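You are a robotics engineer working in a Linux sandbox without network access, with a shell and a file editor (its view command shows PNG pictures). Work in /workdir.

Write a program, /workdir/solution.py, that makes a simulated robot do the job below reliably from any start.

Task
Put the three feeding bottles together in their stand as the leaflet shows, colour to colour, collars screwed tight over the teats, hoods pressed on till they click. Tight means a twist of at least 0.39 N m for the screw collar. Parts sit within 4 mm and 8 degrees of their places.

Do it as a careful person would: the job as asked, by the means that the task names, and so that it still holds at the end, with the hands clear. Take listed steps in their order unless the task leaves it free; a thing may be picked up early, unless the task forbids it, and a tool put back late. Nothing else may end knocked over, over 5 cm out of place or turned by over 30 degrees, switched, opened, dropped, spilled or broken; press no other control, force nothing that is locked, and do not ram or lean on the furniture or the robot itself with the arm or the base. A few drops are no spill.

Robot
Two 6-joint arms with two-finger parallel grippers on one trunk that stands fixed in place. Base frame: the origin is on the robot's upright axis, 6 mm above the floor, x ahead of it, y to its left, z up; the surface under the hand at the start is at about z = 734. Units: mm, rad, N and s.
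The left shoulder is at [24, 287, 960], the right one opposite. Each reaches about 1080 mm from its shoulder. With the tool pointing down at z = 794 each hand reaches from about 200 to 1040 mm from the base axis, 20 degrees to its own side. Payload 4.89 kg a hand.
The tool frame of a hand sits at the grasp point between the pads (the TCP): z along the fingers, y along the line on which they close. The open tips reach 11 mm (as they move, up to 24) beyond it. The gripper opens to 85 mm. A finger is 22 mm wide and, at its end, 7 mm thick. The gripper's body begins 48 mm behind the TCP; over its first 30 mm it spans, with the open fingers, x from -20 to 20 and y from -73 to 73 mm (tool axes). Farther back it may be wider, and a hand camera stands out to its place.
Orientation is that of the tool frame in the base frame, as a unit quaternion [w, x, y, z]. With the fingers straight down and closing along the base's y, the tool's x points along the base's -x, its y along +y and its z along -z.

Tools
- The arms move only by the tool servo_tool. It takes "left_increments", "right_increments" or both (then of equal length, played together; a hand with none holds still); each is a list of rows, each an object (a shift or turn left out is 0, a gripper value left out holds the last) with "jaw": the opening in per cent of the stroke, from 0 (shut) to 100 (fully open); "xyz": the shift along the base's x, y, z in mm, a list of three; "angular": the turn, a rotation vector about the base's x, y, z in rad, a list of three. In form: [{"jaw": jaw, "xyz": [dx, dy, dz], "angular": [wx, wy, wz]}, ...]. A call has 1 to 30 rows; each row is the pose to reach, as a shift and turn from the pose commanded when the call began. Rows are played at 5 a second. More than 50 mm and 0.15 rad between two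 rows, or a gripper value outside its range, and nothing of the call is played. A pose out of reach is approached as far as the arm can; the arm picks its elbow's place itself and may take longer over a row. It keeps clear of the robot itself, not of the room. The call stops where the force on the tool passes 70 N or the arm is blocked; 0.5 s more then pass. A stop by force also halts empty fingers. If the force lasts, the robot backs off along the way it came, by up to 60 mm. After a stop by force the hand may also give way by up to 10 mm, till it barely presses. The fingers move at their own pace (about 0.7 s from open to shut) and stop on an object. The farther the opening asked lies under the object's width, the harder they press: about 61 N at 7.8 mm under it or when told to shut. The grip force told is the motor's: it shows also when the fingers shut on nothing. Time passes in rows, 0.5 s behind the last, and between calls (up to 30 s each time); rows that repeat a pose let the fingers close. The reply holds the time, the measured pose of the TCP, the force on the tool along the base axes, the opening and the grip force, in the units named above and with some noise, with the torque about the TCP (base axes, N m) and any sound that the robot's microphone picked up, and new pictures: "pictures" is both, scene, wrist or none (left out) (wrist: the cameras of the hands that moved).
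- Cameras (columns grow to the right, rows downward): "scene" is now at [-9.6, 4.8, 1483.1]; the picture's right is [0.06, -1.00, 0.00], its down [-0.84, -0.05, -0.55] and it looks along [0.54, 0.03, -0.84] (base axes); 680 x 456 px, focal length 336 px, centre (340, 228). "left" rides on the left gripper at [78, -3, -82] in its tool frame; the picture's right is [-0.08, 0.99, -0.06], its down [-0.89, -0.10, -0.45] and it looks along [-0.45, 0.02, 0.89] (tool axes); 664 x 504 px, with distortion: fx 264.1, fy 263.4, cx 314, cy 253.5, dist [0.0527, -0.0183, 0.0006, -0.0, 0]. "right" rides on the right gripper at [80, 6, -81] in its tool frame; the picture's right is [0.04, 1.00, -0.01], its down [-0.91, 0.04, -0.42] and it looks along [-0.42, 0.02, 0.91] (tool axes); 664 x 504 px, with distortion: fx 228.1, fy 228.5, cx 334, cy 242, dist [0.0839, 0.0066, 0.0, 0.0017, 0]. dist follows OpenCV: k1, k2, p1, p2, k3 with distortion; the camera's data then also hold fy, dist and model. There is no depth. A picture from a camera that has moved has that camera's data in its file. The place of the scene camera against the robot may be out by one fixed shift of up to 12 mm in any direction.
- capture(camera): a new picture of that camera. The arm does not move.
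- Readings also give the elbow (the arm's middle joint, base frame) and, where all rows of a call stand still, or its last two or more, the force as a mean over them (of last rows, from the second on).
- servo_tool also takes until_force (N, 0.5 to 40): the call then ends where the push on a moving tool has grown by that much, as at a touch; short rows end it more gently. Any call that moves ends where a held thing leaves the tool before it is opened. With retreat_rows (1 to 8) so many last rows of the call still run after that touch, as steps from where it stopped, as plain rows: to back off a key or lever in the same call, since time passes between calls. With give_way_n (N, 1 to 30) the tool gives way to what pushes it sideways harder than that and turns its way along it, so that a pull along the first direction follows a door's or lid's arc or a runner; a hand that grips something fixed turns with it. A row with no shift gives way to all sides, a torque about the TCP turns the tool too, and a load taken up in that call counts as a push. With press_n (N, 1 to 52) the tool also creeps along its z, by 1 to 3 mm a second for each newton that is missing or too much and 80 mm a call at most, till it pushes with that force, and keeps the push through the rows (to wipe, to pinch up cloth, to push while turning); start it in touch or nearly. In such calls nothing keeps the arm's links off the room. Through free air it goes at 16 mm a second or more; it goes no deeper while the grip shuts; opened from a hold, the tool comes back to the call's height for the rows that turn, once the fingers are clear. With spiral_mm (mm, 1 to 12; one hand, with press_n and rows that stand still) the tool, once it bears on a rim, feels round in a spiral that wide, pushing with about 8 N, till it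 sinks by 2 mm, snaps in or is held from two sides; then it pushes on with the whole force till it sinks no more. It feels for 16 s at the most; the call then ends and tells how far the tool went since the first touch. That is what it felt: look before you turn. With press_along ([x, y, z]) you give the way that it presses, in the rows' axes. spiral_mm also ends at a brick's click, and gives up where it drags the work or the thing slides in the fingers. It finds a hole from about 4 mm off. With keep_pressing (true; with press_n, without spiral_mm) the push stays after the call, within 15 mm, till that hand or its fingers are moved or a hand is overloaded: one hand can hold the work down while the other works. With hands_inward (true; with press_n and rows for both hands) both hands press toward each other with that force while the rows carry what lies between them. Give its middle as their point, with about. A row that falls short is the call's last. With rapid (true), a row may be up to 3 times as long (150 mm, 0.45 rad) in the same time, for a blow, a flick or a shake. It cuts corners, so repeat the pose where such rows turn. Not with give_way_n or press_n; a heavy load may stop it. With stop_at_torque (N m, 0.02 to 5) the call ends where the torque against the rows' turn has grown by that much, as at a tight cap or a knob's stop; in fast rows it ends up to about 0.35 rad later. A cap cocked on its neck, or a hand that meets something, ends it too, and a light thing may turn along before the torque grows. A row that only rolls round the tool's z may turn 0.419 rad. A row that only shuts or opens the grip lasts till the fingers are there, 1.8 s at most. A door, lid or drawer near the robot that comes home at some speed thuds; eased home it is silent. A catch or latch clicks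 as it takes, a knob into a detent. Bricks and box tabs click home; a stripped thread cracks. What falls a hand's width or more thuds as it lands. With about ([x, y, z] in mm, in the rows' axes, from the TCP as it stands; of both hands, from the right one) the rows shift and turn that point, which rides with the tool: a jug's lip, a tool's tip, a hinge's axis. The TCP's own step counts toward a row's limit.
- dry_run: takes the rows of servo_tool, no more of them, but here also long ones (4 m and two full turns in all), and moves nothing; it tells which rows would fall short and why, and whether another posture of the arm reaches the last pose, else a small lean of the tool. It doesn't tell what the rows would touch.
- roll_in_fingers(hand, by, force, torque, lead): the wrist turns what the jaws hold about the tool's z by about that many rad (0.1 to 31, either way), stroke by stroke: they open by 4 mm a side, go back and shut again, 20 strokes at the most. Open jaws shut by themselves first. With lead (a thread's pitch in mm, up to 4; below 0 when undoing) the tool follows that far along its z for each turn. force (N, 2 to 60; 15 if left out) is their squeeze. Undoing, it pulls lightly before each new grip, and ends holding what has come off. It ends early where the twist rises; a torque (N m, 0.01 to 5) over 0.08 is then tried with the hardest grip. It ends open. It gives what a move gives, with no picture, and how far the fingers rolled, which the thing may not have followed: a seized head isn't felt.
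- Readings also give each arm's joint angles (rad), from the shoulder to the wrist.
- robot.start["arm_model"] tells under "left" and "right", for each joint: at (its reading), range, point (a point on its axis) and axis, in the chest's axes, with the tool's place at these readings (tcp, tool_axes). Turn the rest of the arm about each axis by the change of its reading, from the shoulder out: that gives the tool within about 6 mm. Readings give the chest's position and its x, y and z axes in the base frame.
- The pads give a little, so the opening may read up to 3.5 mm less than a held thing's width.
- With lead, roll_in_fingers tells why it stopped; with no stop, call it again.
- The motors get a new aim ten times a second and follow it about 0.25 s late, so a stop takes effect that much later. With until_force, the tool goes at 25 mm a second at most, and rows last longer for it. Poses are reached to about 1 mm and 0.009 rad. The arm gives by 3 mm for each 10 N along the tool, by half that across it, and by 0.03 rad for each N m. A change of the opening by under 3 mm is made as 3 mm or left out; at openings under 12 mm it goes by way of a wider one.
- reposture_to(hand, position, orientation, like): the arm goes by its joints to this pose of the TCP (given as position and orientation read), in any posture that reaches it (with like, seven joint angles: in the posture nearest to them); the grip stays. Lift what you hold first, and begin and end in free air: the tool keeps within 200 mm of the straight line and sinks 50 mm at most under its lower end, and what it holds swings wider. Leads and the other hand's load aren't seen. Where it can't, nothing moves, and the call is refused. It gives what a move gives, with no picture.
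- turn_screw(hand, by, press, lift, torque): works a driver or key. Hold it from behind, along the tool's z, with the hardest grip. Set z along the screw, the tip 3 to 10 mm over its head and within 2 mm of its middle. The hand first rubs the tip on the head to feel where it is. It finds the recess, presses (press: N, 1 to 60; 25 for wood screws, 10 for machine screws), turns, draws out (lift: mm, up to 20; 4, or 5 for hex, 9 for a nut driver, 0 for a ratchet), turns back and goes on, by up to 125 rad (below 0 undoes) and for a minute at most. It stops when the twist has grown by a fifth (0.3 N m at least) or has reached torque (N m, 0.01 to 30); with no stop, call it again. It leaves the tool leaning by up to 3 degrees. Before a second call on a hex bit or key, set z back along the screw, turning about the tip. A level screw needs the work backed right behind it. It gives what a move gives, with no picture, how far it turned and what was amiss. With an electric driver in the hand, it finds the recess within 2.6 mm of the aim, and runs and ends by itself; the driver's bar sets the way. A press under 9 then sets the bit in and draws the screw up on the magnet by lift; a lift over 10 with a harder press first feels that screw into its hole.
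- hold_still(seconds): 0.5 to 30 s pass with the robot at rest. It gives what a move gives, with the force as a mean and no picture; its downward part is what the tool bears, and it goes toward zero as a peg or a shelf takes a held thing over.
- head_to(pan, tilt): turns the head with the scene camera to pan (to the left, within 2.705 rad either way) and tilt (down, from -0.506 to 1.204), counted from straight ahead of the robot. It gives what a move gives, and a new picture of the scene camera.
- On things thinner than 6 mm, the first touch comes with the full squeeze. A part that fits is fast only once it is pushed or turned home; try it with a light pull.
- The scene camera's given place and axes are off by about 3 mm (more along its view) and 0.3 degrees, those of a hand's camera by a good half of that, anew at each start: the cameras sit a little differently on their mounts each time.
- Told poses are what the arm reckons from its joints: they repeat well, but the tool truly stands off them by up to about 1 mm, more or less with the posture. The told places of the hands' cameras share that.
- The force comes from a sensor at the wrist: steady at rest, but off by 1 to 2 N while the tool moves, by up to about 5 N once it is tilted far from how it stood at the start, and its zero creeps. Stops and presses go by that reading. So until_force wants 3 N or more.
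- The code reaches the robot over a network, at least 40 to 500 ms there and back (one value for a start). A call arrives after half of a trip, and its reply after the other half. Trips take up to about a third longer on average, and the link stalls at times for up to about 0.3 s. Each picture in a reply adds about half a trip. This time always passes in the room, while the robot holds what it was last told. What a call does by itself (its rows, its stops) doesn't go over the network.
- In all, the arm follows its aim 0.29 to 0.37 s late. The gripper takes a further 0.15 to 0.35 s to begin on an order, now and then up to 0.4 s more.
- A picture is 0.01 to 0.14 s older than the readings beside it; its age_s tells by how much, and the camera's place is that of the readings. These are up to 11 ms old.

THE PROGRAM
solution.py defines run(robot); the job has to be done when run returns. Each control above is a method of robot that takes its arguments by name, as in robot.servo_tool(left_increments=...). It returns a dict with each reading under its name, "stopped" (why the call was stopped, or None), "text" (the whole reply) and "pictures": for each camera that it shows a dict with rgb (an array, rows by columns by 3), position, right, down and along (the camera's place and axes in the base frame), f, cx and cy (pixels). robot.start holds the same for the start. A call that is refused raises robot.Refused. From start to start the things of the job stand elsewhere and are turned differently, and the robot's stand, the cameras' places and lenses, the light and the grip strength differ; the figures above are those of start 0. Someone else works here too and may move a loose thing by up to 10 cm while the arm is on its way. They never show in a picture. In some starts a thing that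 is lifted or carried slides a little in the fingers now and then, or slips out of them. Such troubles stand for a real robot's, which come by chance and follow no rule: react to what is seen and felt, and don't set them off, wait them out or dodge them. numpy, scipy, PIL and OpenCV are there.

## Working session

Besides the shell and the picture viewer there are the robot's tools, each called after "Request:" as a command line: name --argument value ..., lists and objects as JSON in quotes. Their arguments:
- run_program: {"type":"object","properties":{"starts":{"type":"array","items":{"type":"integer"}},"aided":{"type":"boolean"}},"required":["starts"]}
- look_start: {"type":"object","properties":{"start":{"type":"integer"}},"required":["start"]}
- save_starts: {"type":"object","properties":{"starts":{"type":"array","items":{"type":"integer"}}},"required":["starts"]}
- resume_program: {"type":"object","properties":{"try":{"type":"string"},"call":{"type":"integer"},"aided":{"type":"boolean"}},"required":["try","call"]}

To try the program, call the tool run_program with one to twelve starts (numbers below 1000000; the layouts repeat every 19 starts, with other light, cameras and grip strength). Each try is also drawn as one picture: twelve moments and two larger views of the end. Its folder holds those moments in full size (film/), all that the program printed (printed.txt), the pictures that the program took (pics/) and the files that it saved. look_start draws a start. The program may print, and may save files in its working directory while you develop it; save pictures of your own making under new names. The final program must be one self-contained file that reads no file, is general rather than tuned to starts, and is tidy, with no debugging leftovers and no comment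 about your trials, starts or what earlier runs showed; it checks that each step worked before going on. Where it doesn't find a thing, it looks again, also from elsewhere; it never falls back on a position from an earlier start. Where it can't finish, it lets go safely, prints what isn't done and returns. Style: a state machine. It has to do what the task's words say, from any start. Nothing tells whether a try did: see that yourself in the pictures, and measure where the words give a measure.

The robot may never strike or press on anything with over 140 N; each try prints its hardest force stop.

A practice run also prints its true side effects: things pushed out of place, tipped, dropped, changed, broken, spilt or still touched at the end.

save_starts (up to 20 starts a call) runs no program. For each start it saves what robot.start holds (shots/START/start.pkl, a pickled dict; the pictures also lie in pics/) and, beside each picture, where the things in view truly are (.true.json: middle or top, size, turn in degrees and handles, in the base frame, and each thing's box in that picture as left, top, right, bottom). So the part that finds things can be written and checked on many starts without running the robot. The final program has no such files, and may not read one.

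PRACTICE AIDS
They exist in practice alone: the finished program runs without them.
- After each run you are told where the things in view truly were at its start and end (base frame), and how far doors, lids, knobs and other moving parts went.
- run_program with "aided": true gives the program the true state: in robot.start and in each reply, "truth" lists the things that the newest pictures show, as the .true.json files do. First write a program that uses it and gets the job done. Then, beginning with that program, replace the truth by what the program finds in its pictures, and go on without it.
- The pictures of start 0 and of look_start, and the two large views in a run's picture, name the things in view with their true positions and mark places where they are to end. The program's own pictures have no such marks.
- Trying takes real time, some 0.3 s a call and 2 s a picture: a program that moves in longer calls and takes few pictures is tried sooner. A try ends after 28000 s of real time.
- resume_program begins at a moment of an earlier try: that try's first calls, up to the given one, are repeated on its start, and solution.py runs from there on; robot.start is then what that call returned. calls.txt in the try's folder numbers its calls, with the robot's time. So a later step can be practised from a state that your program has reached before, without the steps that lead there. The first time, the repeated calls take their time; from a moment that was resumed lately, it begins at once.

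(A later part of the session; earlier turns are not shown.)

```bash
cd /workdir && cat src/60_job*
```

```text
# ---------------------------------------------------------------- the job

class State(Enum):
    FIND_STAND = auto()
    SURVEY = auto()
    CHOOSE = auto()
    PICK = auto()
    SET_DOWN = auto()
    SEAT = auto()
    HOLD = auto()
    MAKE_ROOM = auto()
    TIGHTEN = auto()
    CLICK = auto()
    CENTRE = auto()
    RECOVER = auto()
    INSPECT = auto()
    END = auto()


class Job:
    """The state machine. Each state is a method that does its step, checks it and names the next state.

    A check that fails raises Setback, which leads to RECOVER: the hands come clear, the
    bench is looked over afresh, and the work goes on from what is seen.
    """
    MOST_VISITS = {State.FIND_STAND: 3, State.SURVEY: 14, State.PICK: 45, State.HOLD: 12, State.CLICK: 8,
                   State.CENTRE: 5, State.RECOVER: 16}

    def __init__(self, robot):
        self.robot = robot
        readings = dict(robot.start)
        self.arms = [Arm(robot, side, readings) for side in ("left", "right")]
        self.bench = Bench()
        self.step = self.colour = self.part = self.plan = None

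    def run(self):
        state, visits = State.FIND_STAND, Counter()
        while state is not State.END and visits[state] < self.MOST_VISITS.get(state, 200):
            visits[state] += 1
            state = self.attempt(getattr(self, state.name.lower()))
        self.end()

    def attempt(self, action):
        """Do an action. Returns the state that it names, or RECOVER if it fails."""
        try:
            return action()
        except (Setback, self.robot.Refused) as setback:
            print(f"{action.__name__}: {setback}")
            return State.RECOVER

    # ---- moves and looks that the states share

    def other(self, arm):
        return self.arms[arm is self.arms[0]]

    def travel(self, arm, goal):
        """Go to a pose, or as near over it as there is room. Returns whether the arm kept to its route."""
        poses = self.bench.route(arm, arm.within_reach(goal), self.other(arm))
        arm.follow(poses)
        return np.linalg.norm(poses[-1].position - arm.hand.position) < 12

    def park(self, arm):
        rest = Hand.at(at_height(arm.linkage.rest, self.bench.table + 320), 0.0, gap=arm.hand.gap)
        if np.linalg.norm(rest.position - arm.hand.position) > 40:
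            self.travel(arm, rest)

    def look_over(self, arm, place):
        """A wide view from high up."""
        self.park(self.other(arm))
        self.travel(arm, Hand.at(at_height(place, self.bench.table + 290), 0.0, gap=arm.hand.gap))
        return arm.look()

    def look_down(self, arm, point, yaw, ahead=58.0):
        """A close view of a point, with the fingers so far ahead of it."""
        self.travel(arm, Hand.at(point + ahead * heading(yaw) + 60 * UP, yaw, gap=arm.hand.gap))
        return arm.look()

    def let_go(self, arm, gap):
        """Open the fingers and draw them back."""
        arm.ease()
        arm.open_to(gap)
        arm.move(arm.hand.shifted(40 * unit(UP - arm.hand.axes[2])), step=14.0)

    def reach_down(self, arm, goal):
        """Go over a pose and down to it by feel."""
        arrived = self.travel(arm, goal) and (arm.feel_to(goal) < 4 or not arm.leant and arm.feel_to(goal) < 4)
        if not arrived or arm.leant:
            self.bench.failed_poses.append(goal)
            raise Setback(f"the {arm.side} hand was stopped on its way down")

    def handiest(self, part):
        """The arm that best works on a part from above, and its yaw for that."""
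        ways = [(merit + 8 * (arm is self.arm), arm, grasp.yaw)
                for arm in self.arms for merit, grasp in [self.bench.best_grasp(arm, part)]]
        _, self.arm, yaw = max(ways, key=first)
        self.park(self.other(self.arm))
        return self.arm, yaw

    def track_stand(self, view):
        bench = self.bench
        values, share = fit_outlines(StandModel(bench.filled()), [view], bench.stand.values(),
                                     [4, 4, 0, 0.03, 0], (9, 6, 3, 2))
        if share < 0.3:
            raise Setback("the stand is not where it was")
        bench.stand = Stand.of(values)

    @staticmethod
    def locate(part, views, rise=0.0):
        seen, share = fit_upright(part, views, rise)
        if share < 0.45:
            raise Setback(f"the {part.colour} {part.kind} is not where it should be")
        return seen

    def base_of(self, step, colour, view):
        """Where a step's part has to go, going by what it sits on."""
        place = self.bench.place(step, colour)
        if step == "bottle":
            return place
        below = self.locate(self.bench.place(STEPS[STEPS.index(step) - 1], colour), [view])
        return replace(place, foot=at_height(below.foot, place.foot[2]))

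    # ---- finding things

    def find_stand(self):
        """Find the stand, and from it the table's height, the parts' scale and the cameras' errors."""
        self.bench.stand = None
        for arm in self.arms:
            arm.move(replace(arm.hand, position=at_height(arm.hand.position, TABLE_GUESS + 330)))
            self.park(arm)
        for pan, tilt in ((0.0, 0.95), (0.4, 0.85), (-0.4, 0.85)):
            scene = View(self.robot.head_to(pan=pan, tilt=tilt)["pictures"]["scene"])
            for guess in stand_guesses(scene, np.array([620.0, 0.0, TABLE_GUESS]), (360, 500)):
                self.bench.stand, self.bench.leaflet = guess, find_leaflet(scene, guess)
                arms = sorted(self.arms, key=lambda arm: level_distance(arm.linkage.base, guess.foot))
                if self.calibrate(arms[0], rough=True) and self.calibrate(arms[1], rough=False):
                    return State.SURVEY
        self.bench.stand = None
        raise Setback("the stand is not in sight")

    def calibrate(self, arm, rough):
        """Look at the stand from five sides and fit it together with the camera's mount."""
        self.park(self.other(arm))
        stand, views = self.bench.stand, []
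        middle = arm.linkage.azimuth(Hand.at(stand.foot, 0.0))
        for turn, ahead, height, pitch in ((0, 30, 200, 0), (-1.5, 30, 130, 0), (0, -70, 130, 0.5),
                                           (1.5, 30, 130, 0), (2.7, 30, 160, 0)):
            self.travel(arm, Hand.at(stand.foot + ahead * heading(middle + turn) + height * UP, middle + turn, pitch))
            views.append(arm.look())
        if rough:
            stand = triangulate_stand(views, stand)
        spread = [10, 10, 10, 0.1, 0.05] if rough else [2, 2, 0.2, 0.01, 0.001]
        values, share = fit_outlines(StandModel(), views, [*stand.values(), *np.zeros(6)],
                                     spread + [2, 2, 3, 0.004, 0.004, 0.004], (8, 5, 3, 2, 2))
        if share > 0.6:
            self.bench.stand, arm.mount_error = Stand.of(values), values[5:]
        return share > 0.6

    def survey(self):
        """Find the loose parts, from further places for as long as one is missing or in doubt."""
        bench, views = self.bench, []
        for places in (((-20, 90), (130, 330), (-90, 310)), ((-200, 60), (-60, 540), (200, 540), (260, 130))):
            for arm in sorted(self.arms, key=lambda arm: level_distance(arm.hand.position, bench.stand.foot)):
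                views += [self.look_over(arm, bench.stand.foot + (x, -y * arm.linkage.inwards, 0)) for x, y in places]
            bench.loose, sure = find_parts(bench.wanted(), views, bench.stand, bench.fitted())
            if sure:
                break
        if bench.area is None:
            places = [thing.foot[:2] for thing in [*bench.loose, bench.stand]]
            bench.area = cv2.convexHull(np.float32(places))
        return State.CHOOSE

    def inspect(self):
        """See how far each bottle has truly got, and at the end whether it stands in the middle of its well."""
        bench, askew = self.bench, []
        self.find_stand_again()
        if self.arm.load is not None:
            self.set_down()
        for colour in COLOURS:
            arm, yaw = self.handiest(bench.place("hood", colour))
            view = self.look_down(arm, bench.stand.well(colour, 150.0), yaw)
            self.track_stand(view)
            bench.progress[colour], top = self.progress_seen(colour, view)
            if top is not None and level_distance(top.foot, bench.stand.well(colour)) > 2.5:
                askew.append(colour)
        if bench.pending():
            return State.SURVEY if bench.wanted() else State.CHOOSE
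        self.colour = askew[0] if askew else None
        return State.CENTRE if askew else State.END

    def find_stand_again(self):
        """Look for the stand round where it was, from one place after another."""
        bench = self.bench
        arm = self.arm if self.arm.load is not None else self.handiest(bench.place("hood", "blue"))[0]
        for x, y in ((30, 0), (-60, 120), (120, -120)):
            view = self.look_over(arm, bench.stand.foot + (x, y, 0))
            guesses = [bench.stand] + stand_guesses(view, bench.stand.foot, (160, 160), [bench.stand.scale])
            fits = [match_stand(view, guess, [20, 20, 0, 0.2, 0], bench.filled()) for guess in guesses]
            stand, share = max(fits, key=lambda fit: fit[1])
            if share > 0.3:
                bench.stand = stand
                return
        raise Setback("the stand is not in sight")

    def progress_seen(self, colour, view):
        """How many steps a view from above shows to be done in a well, and the uppermost part there.

        Where no part shows plainly on a bottle that had its teat, a stray part is taken to cover it.
        """
        believed = self.bench.progress[colour]
        for done in (5 if believed < 6 else 6, 3 if believed < 4 else 4, 2, 1):
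            top, share = fit_upright(self.bench.place(STEPS[done - 1], colour), [view])
            if share > (0.5 if done == believed else 0.72):
                return done, top
        return (min(believed, 4) if believed > 1 else 0), None

    def choose(self):
        """Take the next step in the leaflet's order, with the part and the arm that suit it best.

        A part that has fallen on the stand comes first, as it is in the way.
        """
        bench = self.bench
        if not bench.pending():
            return State.INSPECT
        self.step, self.colour = bench.pending()[0]
        if self.step not in SHAPES:
            return State.HOLD if self.step == "tighten" else State.CLICK
        ways = [(bench.carry_merit(arm, part, place) + 4 * (arm is self.arm) + 200 * bench.stand.under(part.middle),
                 arm, part, colour)
                for step, colour in bench.pending() if step == self.step for place in [bench.place(step, colour)]
                for part in bench.loose if (part.kind, part.colour) == (place.kind, place.colour) for arm in self.arms]
        merit, *way = max(ways, key=first, default=(-np.inf,))
        if not np.isfinite(merit):
            raise Setback(f"no {self.step} for the {self.colour} bottle is in sight and in reach")
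        self.arm, self.part, self.colour = way
        return State.PICK

    # ---- handling parts

    def pick(self):
        arm, bench, rough = self.arm, self.bench, self.part
        self.park(self.other(arm))
        arm.open_to(open_gap(rough))
        part = self.examine(arm, rough)
        bench.loose[bench.loose.index(rough)] = part
        merit, grasp = bench.best_grasp(arm, part)
        if not np.isfinite(merit):
            return State.CHOOSE
        arm.open_to(grasp.gap)
        self.reach_down(arm, grasp)
        self.close_on(arm, part)
        bench.loose.remove(part)
        arm.move(arm.hand.shifted(25 * UP), step=13.0)
        place = bench.place(self.step, self.colour)
        direct = part.kind == self.step and part.tilt < 0.1 and lengthwise(arm.load)
        return State.SEAT if direct and bench.best_delivery(arm, arm.load, place)[0] > -20 else State.SET_DOWN

    def examine(self, arm, rough):
        """The exact pose of a loose part, from two close views, and from two more if it has tipped."""
        top, yaw = at_height(rough.middle, rough.extent(1)), self.bench.best_grasp(arm, rough)[1].yaw
        views = [self.look_down(arm, top, yaw, ahead) for ahead in (58.0, -15.0)]
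        part = closest_pose(rough, views, self.bench.stand)
        if part is not None and part.tilt > 0.1:
            top, middle = at_height(part.middle, part.extent(1)), arm.linkage.azimuth(arm.hand)
            views += [self.look_down(arm, top, middle + turn, -10.0) for turn in (-1.5, 1.5)]
            part = closest_pose(part, views, self.bench.stand)
        if part is None:
            raise Setback(f"the {rough.colour} {rough.kind} is not where it was")
        return part

    def close_on(self, arm, part):
        """Grip a part: a hard one with full force, a teat only till it gives no more."""
        for gap in (33.0, 15.0, 9.0) if part.kind == "teat" else (0.0,):
            arm.grip(gap * part.scale)
            if arm.reading("gripper_force") > 10:
                break
        if not arm.grips(part):
            self.bench.failed_poses.append(arm.hand)
            raise Setback(f"the fingers missed the {part.kind}")
        arm.take_up(part)

    def set_down(self):
        """Stand the load on a free spot: to right it, to hand it on, or to have it out of the way."""
        arm, bench = self.arm, self.bench
        seat = bench.stand.well(self.colour)
        takers = [taker for taker in self.arms if reaches(taker, seat)] or self.arms
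        goal = bench.setting_down(arm, takers, 190.0 if self.step == "tighten" else 0.0)
        self.reach_down(arm, goal.shifted(22 * UP))
        arm.feel_to(goal.shifted(-10 * UP), step=2.0)
        bench.loose.append(carried(arm.load, arm.hand).settled(bench.table))
        self.let_go(arm, max(goal.gap, arm.hand.gap + 10))
        return State.CHOOSE

    def seat(self):
        """Bring the load over its place, lower it by feel, and let go once it is down."""
        arm, bench = self.arm, self.bench
        place = bench.place(self.step, self.colour)
        yaw = bench.best_delivery(arm, arm.load, place)[1].yaw
        for tries_left in (2, 1, 0):
            view = self.look_down(arm, delivering(arm.load, place.foot, yaw, 0.0).position, yaw)
            self.track_stand(view)
            place = self.base_of(self.step, self.colour, view)
            load = seen_in_hand(arm.load, view)
            if load is None or not lengthwise(load):
                return State.SET_DOWN
            arm.load = load
            goal = delivering(load, place.foot, yaw)
            self.travel(arm, goal)
            arm.feel_to(goal.shifted((31 if self.step == "bottle" else 15) * UP))
            if tries_left and has_slid(load, arm.look()):
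                continue
            if self.lower_in(arm, goal):
                clicked = self.step == "hood" and arm.heard_snap
                self.let_go(arm, goal.gap)
                self.check_seated(arm, place, yaw)
                bench.progress[self.colour] += 1 + clicked
                return State.CHOOSE
            arm.move(arm.hand.shifted(40 * UP), step=14.0)
        raise Setback(f"the {place.colour} {place.kind} does not go in")

    def lower_in(self, arm, goal):
        """Lower the load until it bears, feeling round if it meets a rim. Returns whether it got to its depth."""
        def proud():
            return arm.hand.position[2] - goal.position[2]

        arm.heard_snap = False
        arm.feel_to(goal.shifted(-10 * UP), step=2.0)
        if proud() > 3:
            arm.press(9, 3, spiral_mm=3)
        if self.step == "hood" and not arm.heard_snap and -8 < proud() < 3:
            arm.press(25, 6)
        return -4 < proud() < 5 if self.step == "bottle" else -8 < proud() < 3

    def check_seated(self, arm, place, yaw):
        view = self.look_down(arm, place.foot + place.height * UP, yaw)
        self.track_stand(view)
        if level_distance(self.locate(place, [view]).foot, place.foot) > (3 if place.kind == "teat" else 7):
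            raise Setback(f"the {place.kind} sits off its place")

    # ---- screwing and pressing

    def hold(self):
        """Grip a bottle from the side, in the middle of its well, so that it cannot turn."""
        bench, self.plan = self.bench, self.plan_screwing()
        if self.plan is None:
            return State.MAKE_ROOM
        arm, planned = self.plan.holder, bench.place("collar", self.colour)
        self.park(self.plan.turner)
        arm.open_to(self.plan.hold.gap)
        view = self.look_down(arm, planned.foot + 50 * UP, arm.linkage.azimuth(Hand.at(planned.foot, 0.0)))
        self.track_stand(view)
        place = bench.place("collar", self.colour)
        seen = self.locate(place, [view])
        self.reach_down(arm, self.plan.hold.shifted(seen.foot - planned.foot))
        self.clamp(arm, seen)
        arm.move(arm.hand.shifted(place.foot - seen.foot), step=1.5)
        return State.TIGHTEN

    @staticmethod
    def clamp(arm, part):
        arm.grip(0.0)
        if abs(arm.hand.gap - 2 * part.radius) > 7:
            raise Setback(f"the {arm.side} hand missed its grip")

    def plan_screwing(self):
        """The best plan that the holding arm can follow."""
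        things = self.bench.things(but=self.bench.place("collar", self.colour))
        for plan in self.bench.screwing_plans(self.arms, self.colour, things)[:30]:
            holder = plan.holder
            poses = self.bench.route(holder, plan.hold, plan.turner)
            poses = poses[::-1 - len(poses) // 25][::-1] + [plan.hold]
            reply = self.robot.dry_run(**{f"{holder.side}_increments": holder.rows_to(poses)})
            if "short" not in reply["text"]:
                return plan
        return None

    def make_room(self):
        """Choose a loose part to be moved out of the holding hand's way."""
        bench, collar = self.bench, self.bench.place("collar", self.colour)
        things = bench.things(but=collar)
        for part in sorted(bench.loose, key=lambda part: level_distance(part.middle, collar.middle)):
            things = [thing for thing in things if thing is not part]
            if bench.screwing_plans(self.arms, self.colour, things):
                self.part = part
                self.handiest(part)
                return State.PICK
        raise Setback(f"there is no room to hold the {self.colour} bottle")

    def tighten(self):
        """Screw the collar of the held bottle down, see that it is home, and take both hands away."""
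        holder, turner, home = self.plan.holder, self.plan.turner, self.bench.place("tighten", self.colour)
        turner.open_to(open_gap(home))
        twist = self.screw(turner, replace(home, foot=at_height(self.measure_collar(home).foot, home.foot[2])))
        self.let_go(turner, open_gap(home))
        proud = self.measure_collar(home).foot[2] - home.foot[2]
        self.park(turner)
        holder.open_to(self.plan.hold.gap)
        holder.move(holder.hand.shifted(110 * UP), step=14.0)
        if twist < TIGHT_ENOUGH or proud > 3:
            raise Setback(f"the {self.colour} collar took {twist:.2f} N m and stands {proud:.0f} mm proud")
        self.bench.progress[self.colour] += 1
        return State.CHOOSE

    def measure_collar(self, home):
        """The held bottle's collar, with its height, from two views."""
        arm, yaw = self.plan.turner, self.plan.yaw - self.plan.stroke / 2
        views = [self.look_down(arm, home.foot + 47 * UP, yaw, ahead) for ahead in (66.0, 0.0)]
        return self.locate(replace(home, foot=home.foot + 3 * UP), views, rise=5.0)

    def screw(self, arm, collar):
        """Turn a collar clockwise, stroke by stroke, until it is tight. Returns the twist that it took.

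        Where the open hand feels a twist, it has met the other hand, and the stroke is shortened at that end.
        """
        start, stroke = turning_grasp(collar, self.plan.yaw), self.plan.stroke
        self.reach_down(arm, start.turned(-stroke / 2))
        rest, turned, twist = arm.twist, 0.0, 0.0
        while turned < MOST_TURN and twist < TIGHT_ENOUGH and stroke > 0.3:
            if arm.move(start, stop_at_torque=0.2) or abs(arm.twist - rest) > 0.08:
                start, stroke = start.turned(-0.2), stroke - 0.2
                continue
            self.clamp(arm, collar)
            rows = [{"angular": [0.0, 0.0, -turn], "xyz": [0.0, 0.0, -0.8 - THREAD_PITCH * turn / (2 * np.pi)]}
                    for turn in np.linspace(0, stroke, 2 + int(stroke / 0.06))[1:]]
            if arm.servo(rows, stop_at_torque=0.3) or abs(arm.twist - rest) > 0.25:
                twist = self.nip_up(arm, rest)
            turned += stroke
            arm.open_to(start.gap)
            if abs(arm.twist - rest) > 0.08:
                twist, stroke = 0.0, stroke - 0.2
        return twist

    @staticmethod
    def nip_up(arm, rest):
        """Turn on in small steps until the collar bears well over the twist asked for, even after a pause.

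        Returns the twist that it bore, or 0 if it kept giving.
        """
        for _ in range(14):
            arm.servo([{"angular": [0.0, 0.0, -0.025]}] * 4)
            if (twist := arm.twist - rest) >= TIGHT:
                arm.servo([{"xyz": [0.0, 0.0, 0.0]}] * 3)
                if arm.twist - rest >= TIGHT_ENOUGH:
                    return min(twist, arm.twist - rest)
        return 0.0

    def click(self):
        """Press on a hood's top with shut fingers until it clicks, or has had more than any catch takes."""
        arm, yaw = self.handiest(self.bench.place("hood", self.colour))
        arm.grip(0.0)
        hood = self.look_at_hood(arm, yaw)
        top = Hand.at(hood.foot + (hood.height + finger_reach(0.0)) * UP, yaw, gap=0.0)
        self.travel(arm, top)
        arm.heard_snap = False
        arm.feel_to(top.shifted(-8 * UP), step=2.5)
        for force in (35, 52, 52):
            if not arm.heard_snap:
                arm.press(force, 10)
        proud = arm.hand.position[2] - top.position[2]
        self.let_go(arm, 0.0)
        if not arm.heard_snap and not -5 < proud < 0.5:
            raise Setback(f"the {self.colour} hood did not click")
        self.bench.progress[self.colour] += 1
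        return State.CHOOSE

    def look_at_hood(self, arm, yaw):
        view = self.look_down(arm, self.bench.stand.well(self.colour, 155.0), yaw)
        self.track_stand(view)
        return self.locate(self.bench.place("hood", self.colour), [view])

    def centre(self):
        """Slide a finished bottle to the middle of its well."""
        arm, yaw = self.handiest(self.bench.place("hood", self.colour))
        arm.open_to(open_gap(self.bench.place("hood", self.colour)))
        hood = self.look_at_hood(arm, yaw)
        self.reach_down(arm, end_grasp(hood, yaw))
        self.clamp(arm, hood)
        arm.move(arm.hand.shifted(self.bench.place("hood", self.colour).foot - hood.foot), step=1.0)
        self.let_go(arm, open_gap(hood))
        return State.INSPECT

    # ---- setbacks and the end

    def clear_hands(self):
        """Let go of anything that stands by itself and lift the hands, the upper one first."""
        for arm in sorted(self.arms, key=lambda arm: -arm.hand.position[2]):
            if arm.load is None and arm.reading("gripper_force") > 2:
                arm.ease()
                arm.open_to(arm.hand.gap + 14)
            if arm.load is None:
                self.park(arm)

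    def recover(self):
        self.clear_hands()
        if self.bench.stand is None:
            return State.FIND_STAND
        return State.INSPECT

    def lower_load(self):
        """Put the load down on whatever is under it."""
        arm = self.arm
        arm.feel_to(replace(arm.hand, position=at_height(arm.hand.position, self.bench.table)))
        self.let_go(arm, arm.hand.gap + 14)

    def end(self):
        """Put down what is still held, take the hands away and tell what isn't done."""
        for action in (self.set_down, self.lower_load):
            if self.arm.load is not None:
                self.attempt(action)
        self.attempt(self.clear_hands)
        left = self.bench.pending()
        print("Not done: " + ", ".join(f"{step} ({colour})" for step, colour in left) if left else "Done.")


def run(robot):
    Job(robot).run()
```

```bash
cd /workdir && cat src/00_head.py src/10_hand.py src/40_arm.py
```

```text
"""Assemble three feeding bottles in their stand with two arms.

The job runs as a state machine (class Job). In the leaflet's order it sets the bottles
into their wells, lays the teats on, screws the collars down, tightens each one while the
other hand holds the bottle, and presses the hoods on. Units: mm, rad, N and N m.
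"""
from collections import Counter
from dataclasses import dataclass, field, replace
from enum import Enum, auto
from itertools import product, takewhile

import cv2
import numpy as np
from scipy.spatial.transform import Rotation

UP = np.array([0.0, 0.0, 1.0])
TABLE_GUESS = 740.0
FULL_GAP, FINGER_HALF_WIDTH = 85.0, 11.0

# Hues in degrees, once the grey of the room is balanced out.
HUES = {"pink": -8.0, "blue": -152.0, "green": 118.0, "amber": 34.0}
COLOURS = ("pink", "blue", "green")

# The stand at scale 1, in its own frame. The scale of the set is measured.
STAND_HALF = np.array([140.0, 46.0])
STAND_HEIGHT = 28.0
WELL_X = {"pink": -90.0, "blue": 0.0, "green": 90.0}
WELL_Y, WELL_RADIUS = 5.0, 28.3
DOT_Y, DOT_RADIUS = -35.5, 7.0

# The tilts, in degrees, at which each kind of part can come to rest.
RESTING_TILTS = {"bottle": (0, 90, 180), "teat": (0, 52, 113), "collar": (0, 90, 180), "hood": (0, 90, 180)}

# At scale 1, the heights on which a part can come to rest: the table, the stand and a bottle's neck.
RESTING_HEIGHTS = (0.0, STAND_HEIGHT, 101.0)

# The leaflet's steps, and at scale 1 how high over the table each one leaves a part's foot.
STEPS = ("bottle", "teat", "collar", "tighten", "hood", "click")
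FOOT_HEIGHT = {"bottle": 6.0, "teat": 95.3, "collar": 96.5, "tighten": 89.7, "hood": 108.5, "click": 107.0}
PART_OF = {"tighten": "collar", "click": "hood"}

# How far a part that rests flat, or leans on something, may stray from a guess: a shift and a turn.
RESTING, LEANING = (5, 5, 0, 0, 0, 0.2), (5, 5, 5, 0.2, 0.2, 0.2)

PITCH_RANGE = np.radians([-62.0, 40.0])

# Ways to hold a bottle from the side: the hand's pitch in degrees, and at scale 1 its height over the table.
HOLDS = ((-74, 53), (-68, 53), (-62, 53), (56, 54), (62, 58), (62, 64), (66, 64))
THREAD_PITCH, MOST_TURN = 3.0, 28.0
TIGHT, TIGHT_ENOUGH = 0.6, 0.5


class Setback(Exception):
    """A step did not go as planned."""


def unit(v):
    return v / np.maximum(np.linalg.norm(v, axis=-1, keepdims=True), 1e-9)


def heading(angle):
    """The level unit vector, or vectors, at this angle from the x axis."""
    return np.stack([np.cos(angle), np.sin(angle), np.zeros_like(angle)], axis=-1)


def wrap(angle):
    return (angle + np.pi) % (2 * np.pi) - np.pi


def at_height(point, z):
    return np.array([point[0], point[1], z])


def level_distance(a, b):
    return float(np.hypot(a[0] - b[0], a[1] - b[1]))


def on_table(point):
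    """Whether a point lies in the area ahead of the robot where things are looked for."""
    return 180 < point[0] < 1050 and abs(point[1]) < 780


def box_distance(beyond):
    """The signed distance from a box, given how far a point lies beyond each pair of its faces."""
    return np.linalg.norm(np.maximum(beyond, 0), axis=-1) + np.minimum(beyond.max(axis=-1), 0)


def first(items):
    return items[0]


# ---------------------------------------------------------------- the robot's geometry

def finger_reach(gap):
    """How far the fingertips stand beyond the TCP at this opening."""
    return np.sqrt(57.15 ** 2 - (gap / 2 - 5) ** 2) - 32.3


@dataclass(eq=False)
class Hand:
    """A pose of a gripper: the TCP, the tool's axes as rows, and the opening."""
    position: np.ndarray
    axes: np.ndarray
    gap: float

    @classmethod
    def at(cls, position, yaw, pitch=0.0, gap=FULL_GAP):
        """Fingers down, closing on the level, the camera facing along yaw. pitch swings the tips that way."""
        ahead, c, s = heading(yaw), np.cos(pitch), np.sin(pitch)
        axes = [-c * ahead - s * UP, heading(yaw + np.pi / 2), s * ahead - c * UP]
        return cls(np.array(position, float), np.array(axes), gap)

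    @property
    def yaw(self):
        return float(np.arctan2(-self.axes[1, 0], self.axes[1, 1]))

    @property
    def pitch(self):
        return float(np.arctan2(-self.axes[0, 2], -self.axes[2, 2]))

    def shifted(self, shift):
        return replace(self, position=self.position + shift)

    def turned(self, angle):
        return Hand.at(self.position, self.yaw + angle, self.pitch, self.gap)

    def to_local(self, points):
        return (points - self.position) @ self.axes.T

    def to_base(self, local):
        return self.position + local @ self.axes

    def spheres(self):
        """Spheres, as rows of centre and radius, that wrap the fingers, the body and the boxes on it."""
        half, tip = self.gap / 2, finger_reach(self.gap)
        finger = [(x * side, half + y, tip - back, radius) for side in (1, -1)
                  for x, y, back, radius in ((6, 3, 5, 5.5), (5, 6, 20, 8), (8, 7, 45, 10), (5, 23, 50, 10))]
        one_half = np.array(finger + [(0, half + 10, tip - 33, 13), (0, half / 2 + 37, tip / 2 - 64, 14),
                                      (0, 57, -80, 14), (0, 22, -72, 22), (-43, 6, -93, 17), (-43, 6, -109, 17)])
        middle = [(0, 0, -66, 21), (0, 0, -112, 40), (0, 0, -148, 42), (0, 0, -190, 42), (84, 0, -98, 20)]
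        local = np.vstack([one_half, one_half * [1, -1, 1, 1], middle])
        return np.column_stack([self.to_base(local[:, :3]), local[:, 3]])


class Linkage:
    """The geometry of one arm, with its elbow up and its wrist as it starts."""
    UPPER_ARM, FOREARM, OFFSET, WRIST, TOOL = 425.0, 392.0, 134.0, 100.0, 242.0
    SPAN = (156.0, 811.0)
    ROLL = 2.95

    def __init__(self, base):
        self.base = base
        self.inwards = -np.sign(base[1])
        self.rest = base + (360.0, -140.0 * self.inwards, 0.0)

    def azimuth(self, hand):
        """The direction in which the arm extends. It is also the yaw in the middle of the wrist's range."""
        x, y, _ = hand.position - self.TOOL * hand.axes[2] - self.base
        return float(np.arctan2(y, x) - self.inwards * np.arcsin(self.OFFSET / max(np.hypot(x, y), self.OFFSET)))

    def unwound_yaw(self, hand):
        return self.azimuth(hand) + wrap(hand.yaw - self.azimuth(hand))

    def wrist(self, hand):
        """The wrist's place in the arm's plane, that plane's normal, and the wrist's middle axis."""
        aside = heading(self.azimuth(hand) + np.pi / 2)
        back = unit(np.cross(aside, hand.axes[2]))
        aside *= self.inwards
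        return hand.position - self.TOOL * hand.axes[2] + self.WRIST * back - self.OFFSET * aside, aside, back

    def slack(self, hand):
        """Roughly how many mm a pose lies within the arm's reach; negative beyond it."""
        wrist, aside, back = self.wrist(hand)
        span = np.linalg.norm(wrist - self.base)
        ahead = (wrist - self.base) @ heading(self.azimuth(hand))
        roll = np.arccos(np.clip(hand.axes[0] @ back, -1, 1))
        bend = np.arccos(min(abs(hand.axes[2] @ aside), 1.0))
        return float(min(self.SPAN[1] - span, span - self.SPAN[0], ahead - 90,
                         300 * (self.ROLL - roll), 300 * (bend - 0.3), self.room_to_other_arm(hand)))

    def room_to_other_arm(self, hand):
        """How far a hand keeps from the other arm's shoulder, and from that arm's hand at rest."""
        ends = (hand.position - np.outer([0.0, self.TOOL], hand.axes[2])) * [1, -1, 1]
        return min(min(level_distance(end, self.base) - 310, level_distance(end, self.rest) - 200) for end in ends)

    def spheres(self, hand):
        """Spheres that wrap the forearm, the wrist and the hand."""
        wrist, aside, back = self.wrist(hand)
        span, along = np.linalg.norm(wrist - self.base), unit(wrist - self.base)
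        foot = (self.UPPER_ARM ** 2 - self.FOREARM ** 2 + span ** 2) / (2 * span)
        rise = np.sqrt(max(self.UPPER_ARM ** 2 - foot ** 2, 0.0))
        elbow = self.base + foot * along + rise * unit(UP - along[2] * along)
        bend = wrist + self.OFFSET * aside
        centres = np.vstack([np.linspace(elbow, wrist + 10 * aside, 9), wrist + np.outer([35, 85], aside),
                             bend + np.outer([20, -20, -60, -100], back),
                             hand.position - (self.TOOL + 22) * hand.axes[2]])
        radii = [62.0] * 8 + [74.0, 70.0] + [54.0] * 6
        return np.vstack([np.column_stack([centres, radii]), hand.spheres()])


def gap_between(spheres, others):
    apart = np.linalg.norm(spheres[:, None, :3] - others[None, :, :3], axis=-1)
    return float((apart - spheres[:, None, 3] - others[None, :, 3]).min())


# ---------------------------------------------------------------- moving an arm

class Arm:
    """One arm: its moves, its grip, its camera and the part that it carries.

    Rows count from the commanded pose, which differs from the measured one under load, so it is kept as aim.
    """

    def __init__(self, robot, side, readings):
        self.robot, self.side, self.readings = robot, side, readings
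        self.linkage = Linkage(np.add(readings["arm_model"][side]["point"][0], readings["chest position"]))
        self.mount_error = np.zeros(6)
        self.aim = self.hand
        self.load = None
        self.heard_snap = self.leant = False

    def reading(self, name):
        return np.array(self.readings[f"{self.side}_{name}"], float)

    @property
    def hand(self):
        axes = Rotation.from_quat(np.roll(self.reading("orientation"), -1)).as_matrix().T
        return Hand(self.reading("position"), axes, float(np.clip(self.reading("finger_gap"), 0, FULL_GAP)))

    @property
    def twist(self):
        """The torque on the tool about the upright."""
        return float(self.reading("torque")[2])

    def servo(self, rows, **options):
        """Play rows. Returns whether the call ended early. A move may do so only at a touch or twist asked for."""
        reply = self.robot.servo_tool(**{f"{self.side}_increments": rows}, **options)
        self.readings.update(reply)
        self.keep_aim(rows[-1], reply["stopped"] or "press_n" in options or "out of reach" in reply["text"])
        self.leant = "leant on" in reply["text"]
        sounds = [line for line in reply["text"].splitlines() if "heard" in line]
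        self.heard_snap |= any("snap" in line or "click" in line for line in sounds)
        self.check_load()
        stopped = reply["stopped"] or ""
        asked = options.keys() & {"until_force", "stop_at_torque", "press_n"} and "left the tool" not in stopped
        if stopped and not asked and "jaw" not in rows[0]:
            raise Setback(f"the {self.side} arm {stopped}")
        return bool(stopped)

    def check_load(self):
        """Raise a Setback if the load is gone, going by two readings."""
        if self.load is not None and not self.grips(self.load):
            self.readings.update(self.robot.hold_still(seconds=0.5))
            if not self.grips(self.load):
                self.load = None
                raise Setback("a part slipped out of the fingers")

    def keep_aim(self, row, cut_short):
        """Move the aim on by a call's last row. Where that isn't known to hold, the measured pose stands in."""
        turn = Rotation.from_rotvec(row.get("angular", np.zeros(3))).as_matrix()
        self.aim = Hand(self.aim.position + row.get("xyz", 0.0), self.aim.axes @ turn.T, self.hand.gap)
        free = "jaw" not in row and np.linalg.norm(self.reading("contact_force")) < 5
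        if cut_short or free and np.linalg.norm(self.aim.position - self.hand.position) > 1.8:
            self.aim = self.hand

    def rows_to(self, poses):
        return [{"xyz": (pose.position - self.aim.position).tolist(),
                 "angular": Rotation.from_matrix(pose.axes.T @ self.aim.axes).as_rotvec().tolist()} for pose in poses]

    def follow(self, poses, **options):
        """Go through the poses, in as few calls as their number and their turn allow."""
        while poses:
            rows = list(takewhile(lambda row: np.linalg.norm(row["angular"]) < 2.9, self.rows_to(poses[:30])))
            if self.servo(rows, **options):
                return True
            poses = poses[len(rows):]
            if poses:
                poses = self.line(self.hand, poses[0]) + poses[1:]
        return False

    def line(self, start, goal, step=42.0):
        """Poses that lead straight to the goal, turning the way that the wrist's range allows."""
        begin, end = (np.array([*pose.position, self.linkage.unwound_yaw(pose), pose.pitch]) for pose in (start, goal))
        count = max(np.linalg.norm((end - begin)[:3]) / step, np.linalg.norm((end - begin)[3:]) / 0.135, 1)
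        return [Hand.at(pose[:3], *pose[3:], goal.gap) for pose in np.linspace(begin, end, int(np.ceil(count)) + 1)[1:]]

    def move(self, goal, step=42.0, **options):
        return self.follow(self.line(self.hand, goal, step), **options)

    def feel_to(self, goal, step=5.0):
        """Go slowly to the goal or to the first touch. Returns how much of the way is left."""
        self.move(goal, step, until_force=4.0 if step < 3 else 6.0)
        return float(np.linalg.norm(goal.position - self.hand.position))

    def press(self, force, rows, **options):
        self.servo([{"xyz": [0.0, 0.0, 0.0]}] * rows, press_n=force, press_along=[0.0, 0.0, -1.0], **options)

    def ease(self):
        """Take the push off whatever the tool bears on."""
        push = self.reading("contact_force")[2]
        if push > 5:
            self.servo([{"xyz": [0.0, 0.0, 0.3 * push]}])

    def grip(self, gap):
        rows = [{"jaw": float(np.clip(100 * gap / FULL_GAP, 0, 100))}]
        if all(self.servo(rows) for _ in range(3)):
            raise Setback(f"the {self.side} fingers keep being stopped")

    def grips(self, part):
        return self.reading("gripper_force") > 1.5 and self.hand.gap > 0.6 * part.radius

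    def open_to(self, gap):
        self.load = None
        if abs(self.hand.gap - gap) > 2.5:
            self.grip(gap)

    def look(self):
        self.servo([{"xyz": [0.0, 0.0, 0.0]}], pictures="wrist")
        return View(self.readings["pictures"][self.side], self.hand, self.mount_error)

    def within_reach(self, hand):
        """The pose, shifted on its level towards the middle of the arm's range as far as need be."""
        out = (hand.position - self.linkage.base) * [1, 1, 0]
        way = 550 * unit(out) - out
        shifted = (hand.shifted(share * way) for share in np.linspace(0, 1, 40))
        return next((pose for pose in shifted if self.linkage.slack(pose) >= 0), hand)

    def take_up(self, part):
        """Note a part as gripped. Pads that hold it by its sides have centred it between them."""
        self.load = load = in_hand(part, self.hand)
        if not crosswise(load):
            self.load = replace(load, foot=load.foot * [1, 0, 1], axis=unit(load.axis * [1, 0, 1]))

    def spheres(self, hand):
        load = [] if self.load is None else [carried(self.load, hand).spheres()]
        return np.vstack([self.linkage.spheres(hand), *load])
```

```bash
cd /workdir && cat src/45_grasp.py src/50_bench.py
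```

```text
# ---------------------------------------------------------------- grasps

def in_hand(part, hand):
    """The part in the tool's frame."""
    return replace(part, foot=hand.to_local(part.foot), axis=hand.axes @ part.axis)


def carried(load, hand):
    """A part given in the tool's frame, in the base frame."""
    return replace(load, foot=hand.to_base(load.foot), axis=load.axis @ hand.axes)


def fit_in_hand(load, view, slide, reaches):
    """The share of a load's outline that fits, and how it has slid between the pads, starting from a guess.

    The rounded outline of a teat or a hood doesn't tell its turn, which is therefore kept.
    """
    hand = view.hand
    squash = min(hand.gap / (29.2 * load.scale), 1.0) if load.kind == "teat" else 1.0
    turn = 0.0 if load.kind in ("teat", "hood") else 0.08
    guess = carried(replace(load, foot=load.foot + (slide, 0.0, slide)), hand)
    part, share = PartModel(guess, hand.axes, hand.to_base(12 * UP), squash).fit([view], [4, 1, 4, 0, turn, 0], reaches)
    return share, in_hand(part, hand)


def seen_in_hand(load, view):
    """The load as it now sits in the fingers, or None if the picture does not tell."""
    fits = []
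    for slide in (0.0, -4.0, 4.0, -8.0, 8.0):
        share, seen = fit_in_hand(load, view, slide, (8, 5, 3, 2, 2))
        fits.append((share + 0.05 * (slide == 0), seen))
        if share > 0.85:
            break
    share, seen = max(fits, key=first)
    return seen if share > (0.3 if load.kind == "hood" else 0.45) else None


def has_slid(load, view):
    share, seen = fit_in_hand(load, view, 0.0, (6, 3, 2))
    return share < 0.25 or abs(seen.foot[0] - load.foot[0]) > 2 or abs(seen.foot[2] - load.foot[2]) > 3.5


def crosswise(load):
    return abs(load.axis[1]) > 0.5


def lengthwise(load):
    """Whether a load hangs along the fingers with its top towards the hand, as it must to be seated."""
    return load.axis[2] < -np.cos(0.3)


def upright_pitch(load):
    """The pitch of the hand at which its load is upright."""
    return float(np.arctan2(-load.axis[0], -load.axis[2]))


def delivering(load, foot, yaw, pitch=None):
    """The pose of the hand that brings its load's foot to a place, opened as for letting go."""
    hand = Hand.at(foot, yaw, upright_pitch(load) if pitch is None else pitch, open_gap(load))
    return hand.shifted(foot - carried(load, hand).foot)


def open_gap(part):
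    return 2 * part.radius + 13


def end_grasp(part, yaw, pitch=0.0):
    """The grasp along a part's axis, or nearly so: a bottle by its neck, a teat just over its flange."""
    height = {"bottle": 78 * part.scale + 8, "teat": 10 * part.scale + 9, "collar": 9.0, "hood": 14.0}[part.kind]
    hand = Hand.at(part.foot + height * part.axis, yaw, pitch, open_gap(part))
    return hand.shifted(FINGER_HALF_WIDTH * abs(hand.axes[0] @ part.axis) * part.axis - 14 * hand.axes[2])


def turning_grasp(collar, yaw):
    """The grasp for screwing a collar down to this place, high enough to clear the holding hand."""
    return end_grasp(collar, yaw).shifted(3 * UP)


def slanting_grasp(part, yaw, pitch):
    """A grasp at a slant to a part's axis, with the fingertips just clear of what the part rests on."""
    hand = Hand.at(part.foot, yaw, pitch, open_gap(part))
    height = {"bottle": 45 - 18 * part.axis @ hand.axes[2], "teat": 13.0, "collar": 9.0, "hood": 17.0}[part.kind]
    centre = part.foot + height * part.scale * part.axis
    tips = centre[2] - finger_reach(1.3 * part.radius) * np.cos(pitch) - FINGER_HALF_WIDTH * abs(np.sin(pitch))
    back = max(6.0, (part.extent(-1) + 2.0 - tips) / np.cos(pitch))
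    return replace(hand, position=centre - back * hand.axes[2])


def pinches(part, yaws):
    """Grips from straight above, deep or with the very tips, that only serve to get a part into the open."""
    for yaw, depth in product(yaws, (8.0, -2.0)):
        along = abs(part.axis @ heading(yaw + np.pi / 2))
        width = 2 * part.radius * np.sqrt(max(1 - along ** 2, 0.0)) + part.height * along
        if width + 8 < FULL_GAP:
            yield Hand.at(part.middle + (finger_reach(width) - depth) * UP, yaw, gap=width + 8)


def setting_down_pitch(load):
    """The pitch at which to set a load down: upright if that can be, else on its side."""
    upright = 0.0 if crosswise(load) else upright_pitch(load)
    if abs(upright - np.clip(upright, *PITCH_RANGE)) > 0.4:
        upright -= np.sign(upright) * np.pi / 2
    return float(np.clip(upright, *PITCH_RANGE))


def grasps(part):
    """Ways to take a part, each with a cost for how far it is from setting the part upright with ease."""
    yaws = np.arange(0, 2 * np.pi, np.pi / 12)
    if part.tilt < 0.1:
        ways = [(end_grasp(part, yaw), 0.0) for yaw in yaws]
        for yaw, sign in product(yaws[::2], (1, -1)):
            ways += [(end_grasp(part, yaw, 0.22 * sign), 30.0), (slanting_grasp(part, yaw, 0.5 * sign), 120.0)]
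        return ways
    lean = np.arctan2(part.axis[1], part.axis[0])
    ways = [(hand, 50.0) for hand in pinches(part, lean + yaws) if part.extent(1) < hand.position[2] + 35]
    if part.tilt < 0.6:
        return ways + [(end_grasp(part, lean, -part.tilt), 0.0), (end_grasp(part, lean + np.pi, part.tilt), 0.0)]
    for yaw, pitch in product(yaws if part.tilt > 3.0 else (lean, lean + np.pi), np.linspace(*PITCH_RANGE, 15)):
        hand = slanting_grasp(part, yaw, pitch)
        load = in_hand(part, hand)
        final = setting_down_pitch(load)
        left = abs(upright_pitch(load) - final)
        ways.append((hand, 25 * left + 6 * (pitch + 0.2) ** 2 + 6 * (final + 0.2) ** 2))
    return ways
# ---------------------------------------------------------------- what is known, and plans

class Bench:
    """What is known of the things on the table, and which steps are done."""

    def __init__(self):
        self.stand = None
        self.leaflet = None
        self.loose = []
        self.area = None
        self.failed_poses = []
        self.progress = dict.fromkeys(COLOURS, 0)

    @property
    def table(self):
        return TABLE_GUESS if self.stand is None else self.stand.foot[2]

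    def place(self, step, colour):
        """The part of a step, where that step leaves it."""
        kind = PART_OF.get(step, step)
        return Part(kind, "amber" if kind == "teat" else colour, self.stand.scale,
                    self.stand.well(colour, FOOT_HEIGHT[step]))

    def fitted(self, colours=COLOURS):
        return [self.place(step, colour) for colour in colours for step in STEPS[:self.progress[colour]]]

    def filled(self):
        return [colour for colour in COLOURS if self.progress[colour]]

    def pending(self):
        return [(step, colour) for index, step in enumerate(STEPS) for colour in COLOURS
                if index >= self.progress[colour]]

    def wanted(self):
        return [self.place(step, colour) for step, colour in self.pending() if step in SHAPES]

    def things(self, but=None):
        """All obstacles, but for a part and whatever shares its place."""
        parts = [part for part in self.loose + self.fitted()
                 if but is None or level_distance(part.middle, but.middle) > 20]
        return parts + [thing for thing in (self.stand, self.leaflet) if thing is not None]

    def clearance(self, spheres, things):
        """The least room between spheres and things. All but the fingers must clear the table, too."""
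        centres, radii = spheres[:, :3], spheres[:, 3]
        over_table = np.where(radii > 15, centres[:, 2] - self.table, np.inf)
        return float((np.min([over_table] + [thing.distance(centres) for thing in things], axis=0) - radii).min())

    def failures(self, hand):
        """How often a hand has been stopped, or has shut on nothing, at about this pose."""
        return sum(np.linalg.norm(hand.position - pose.position) < 9 and abs(hand.axes[1] @ pose.axes[1]) > 0.9
                   for pose in self.failed_poses)

    def merit(self, arm, hand, things):
        """How good a pose is for its room and its reach."""
        slack = min(arm.linkage.slack(hand), arm.linkage.slack(hand.shifted(45 * UP)))
        if slack < 0:
            return -np.inf
        room = self.clearance(arm.linkage.spheres(hand), things)
        twist = abs(wrap(hand.yaw - arm.linkage.azimuth(hand)))
        return min(room, 20.0) + 3 * min(room - 3, 0.0) + min(slack, 50.0) / 5 - 2 * twist - 60 * self.failures(hand)

    def route(self, arm, goal, other):
        """Poses from where the hand is to the goal, or to the nearest roomy place over it.

        The hand turns only while it is about upright, or its camera could meet the forearm.
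        """
        things, others = self.things(), other.spheres(other.hand)
        floor = max([part.extent(1) for part in self.loose], default=self.table) + 15
        line, heights = [arm.hand], []
        tilted = [hand for hand in (arm.hand, goal) if abs(hand.pitch) > 0.6 and abs(arm.hand.yaw - goal.yaw) > 0.3]
        for hand in [Hand.at(hand.position, hand.yaw) for hand in tilted] + [goal]:
            line += arm.line(line[-1], replace(hand, gap=max(goal.gap, arm.hand.gap)))
        for hand in line:
            while hand.position[2] < self.table + 430:
                spheres = arm.spheres(arm.within_reach(hand))
                if min(self.clearance(spheres, things), gap_between(spheres, others)) > 20 \
                        and (spheres[:, 2] - spheres[:, 3]).min() > floor:
                    break
                hand = hand.shifted(8 * UP)
            heights.append(hand.position[2])
        heights[1:-1] = np.max([heights[:-2], heights[1:-1], heights[2:]], axis=0)
        heights = np.minimum(np.maximum.accumulate(heights), np.maximum.accumulate(heights[::-1])[::-1])
        poses = [arm.hand]
        for hand, z in zip(line, heights):
            poses += arm.line(poses[-1], arm.within_reach(replace(hand, position=at_height(hand.position, z))), 48.0)
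        return poses[1:]

    def best_delivery(self, arm, load, place):
        """The merit and the pose with which an arm best brings its load to a place."""
        things = self.things(but=place)
        poses = [delivering(load, place.foot, yaw) for yaw in self.stand.yaw + np.arange(0, 2 * np.pi, np.pi / 8)]
        return max(((self.merit(arm, pose, things), pose) for pose in poses), key=first)

    def best_grasp(self, arm, part):
        things = self.things(but=part)
        return max(((self.merit(arm, hand, things) - cost, hand) for hand, cost in grasps(part)), key=first)

    def carry_merit(self, arm, part, place):
        """How well an arm can take a part and bring it to its place; much less if it has to hand it on."""
        delivery, _ = self.best_delivery(arm, in_hand(place, end_grasp(place, 0.0)), place)
        return self.best_grasp(arm, part)[0] + max(delivery, -40.0) * (1.0 if part.tilt < 0.6 else 0.05)

    def free_spots(self, near, takers, off_stand):
        """Free spots within the parts' area with their worth, the best first.

        A good one is roomy, near a point, so far off the stand, and in a taker's reach.
        """
        spots = level_grid(self.stand.foot, (400, 600), 25.0).reshape(-1, 3)
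        inside = np.array([cv2.pointPolygonTest(self.area, (x, y), True) for x, y, _ in spots.tolist()])
        room = np.min([thing.distance(spots + 10 * UP) for thing in self.things()]
                      + [np.linalg.norm((spots - pose.position)[:, :2], axis=1) for pose in self.failed_poses], axis=0)
        worth = (np.minimum(room, 85) + np.minimum(inside, 60) / 2 + np.minimum(self.stand.distance(spots), off_stand)
                 - np.linalg.norm(spots - near, axis=1) / 15) / 3
        free = (inside > -10) & (room > 42)
        return sorted(((value + 100 * any(reaches(taker, spot) for taker in takers), spot)
                       for value, spot in zip(worth[free], spots[free])), key=first, reverse=True)

    def setting_down(self, arm, takers, off_stand):
        """The pose in which an arm best sets its load down. One that won't stand must be easy to right next."""
        things, pitch, ways = self.things(), setting_down_pitch(arm.load), []
        for worth, spot in self.free_spots(arm.hand.position, takers, off_stand):
            for yaw in np.arange(0, 2 * np.pi, np.pi / 6):
                hand = delivering(arm.load, spot, yaw, pitch)
                part = carried(arm.load, hand)
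                hand = hand.shifted(part.resting(spot, part.axis).foot - part.foot)
                if np.isfinite(merit := self.merit(arm, hand, things)):
                    ways.append((merit + worth, hand))
            if len(ways) > 300:
                break
        if not ways:
            raise Setback("there is no room to set a part down")
        if carried(arm.load, ways[0][1]).tilt > 0.6:
            ways = [(merit + self.best_grasp(arm, carried(arm.load, hand).settled(self.table))[0], hand)
                    for merit, hand in sorted(ways, key=first, reverse=True)[:200:2]]
        return max(ways, key=first)[1]

    def screwing_plans(self, arms, colour, things):
        """Ways for one hand to hold a bottle from the side while the other turns its collar, the best first."""
        collar, plans = self.place("tighten", colour), []
        for holder, turner in (arms, arms[::-1]):
            middle = turner.linkage.azimuth(turning_grasp(collar, 0.0))
            turns = [turning_grasp(collar, yaw) for yaw in middle + np.arange(-2.8, 2.81, 0.2)]
            if turner.linkage.slack(turns[len(turns) // 2].shifted(70 * UP)) < 0:
                continue
            turning = [turner.linkage.spheres(hand) for hand in turns]
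            free = np.array([self.clearance(spheres, things) for spheres in turning])
            for yaw, (pitch, height) in product(self.stand.yaw + np.arange(0, 2 * np.pi, np.pi / 18), HOLDS):
                hold = Hand.at(self.stand.well(colour, height), yaw, np.radians(pitch), open_gap(collar))
                hold = hold.shifted(-10 * hold.axes[2])
                slack = min(holder.linkage.slack(hold), holder.linkage.slack(hold.shifted(140 * UP)))
                if slack < 0:
                    continue
                holding = holder.linkage.spheres(hold)
                room = self.clearance(holding[holding[:, 3] > 9], things)
                if room < 3:
                    continue
                between = np.minimum([gap_between(holding, spheres) for spheres in turning], free)
                for steps in (8, 6, 4):
                    least = np.lib.stride_tricks.sliding_window_view(between, steps + 1).min(axis=1)
                    if least.max() > 3:
                        merit = min(room, 20.0) + 2 * min(least.max(), 12.0) + min(slack, 60.0) / 6 + 2 * steps
                        plan = ScrewingPlan(holder, hold, turner, turns[least.argmax() + steps].yaw, 0.2 * steps)
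                        plans.append((merit - 30 * self.failures(hold), plan))
        return [plan for _, plan in sorted(plans, key=first, reverse=True)]


@dataclass
class ScrewingPlan:
    """Who holds the bottle and how, who turns, and from which yaw and how far each stroke goes."""
    holder: Arm
    hold: Hand
    turner: Arm
    yaw: float
    stroke: float


def reaches(arm, spot):
    """Whether an arm can work from above at a spot with some ease."""
    low = Hand.at(spot + 20 * UP, 0.0)
    low = low.turned(arm.linkage.azimuth(low))
    return min(arm.linkage.slack(low), arm.linkage.slack(low.shifted(190 * UP))) > 30
```

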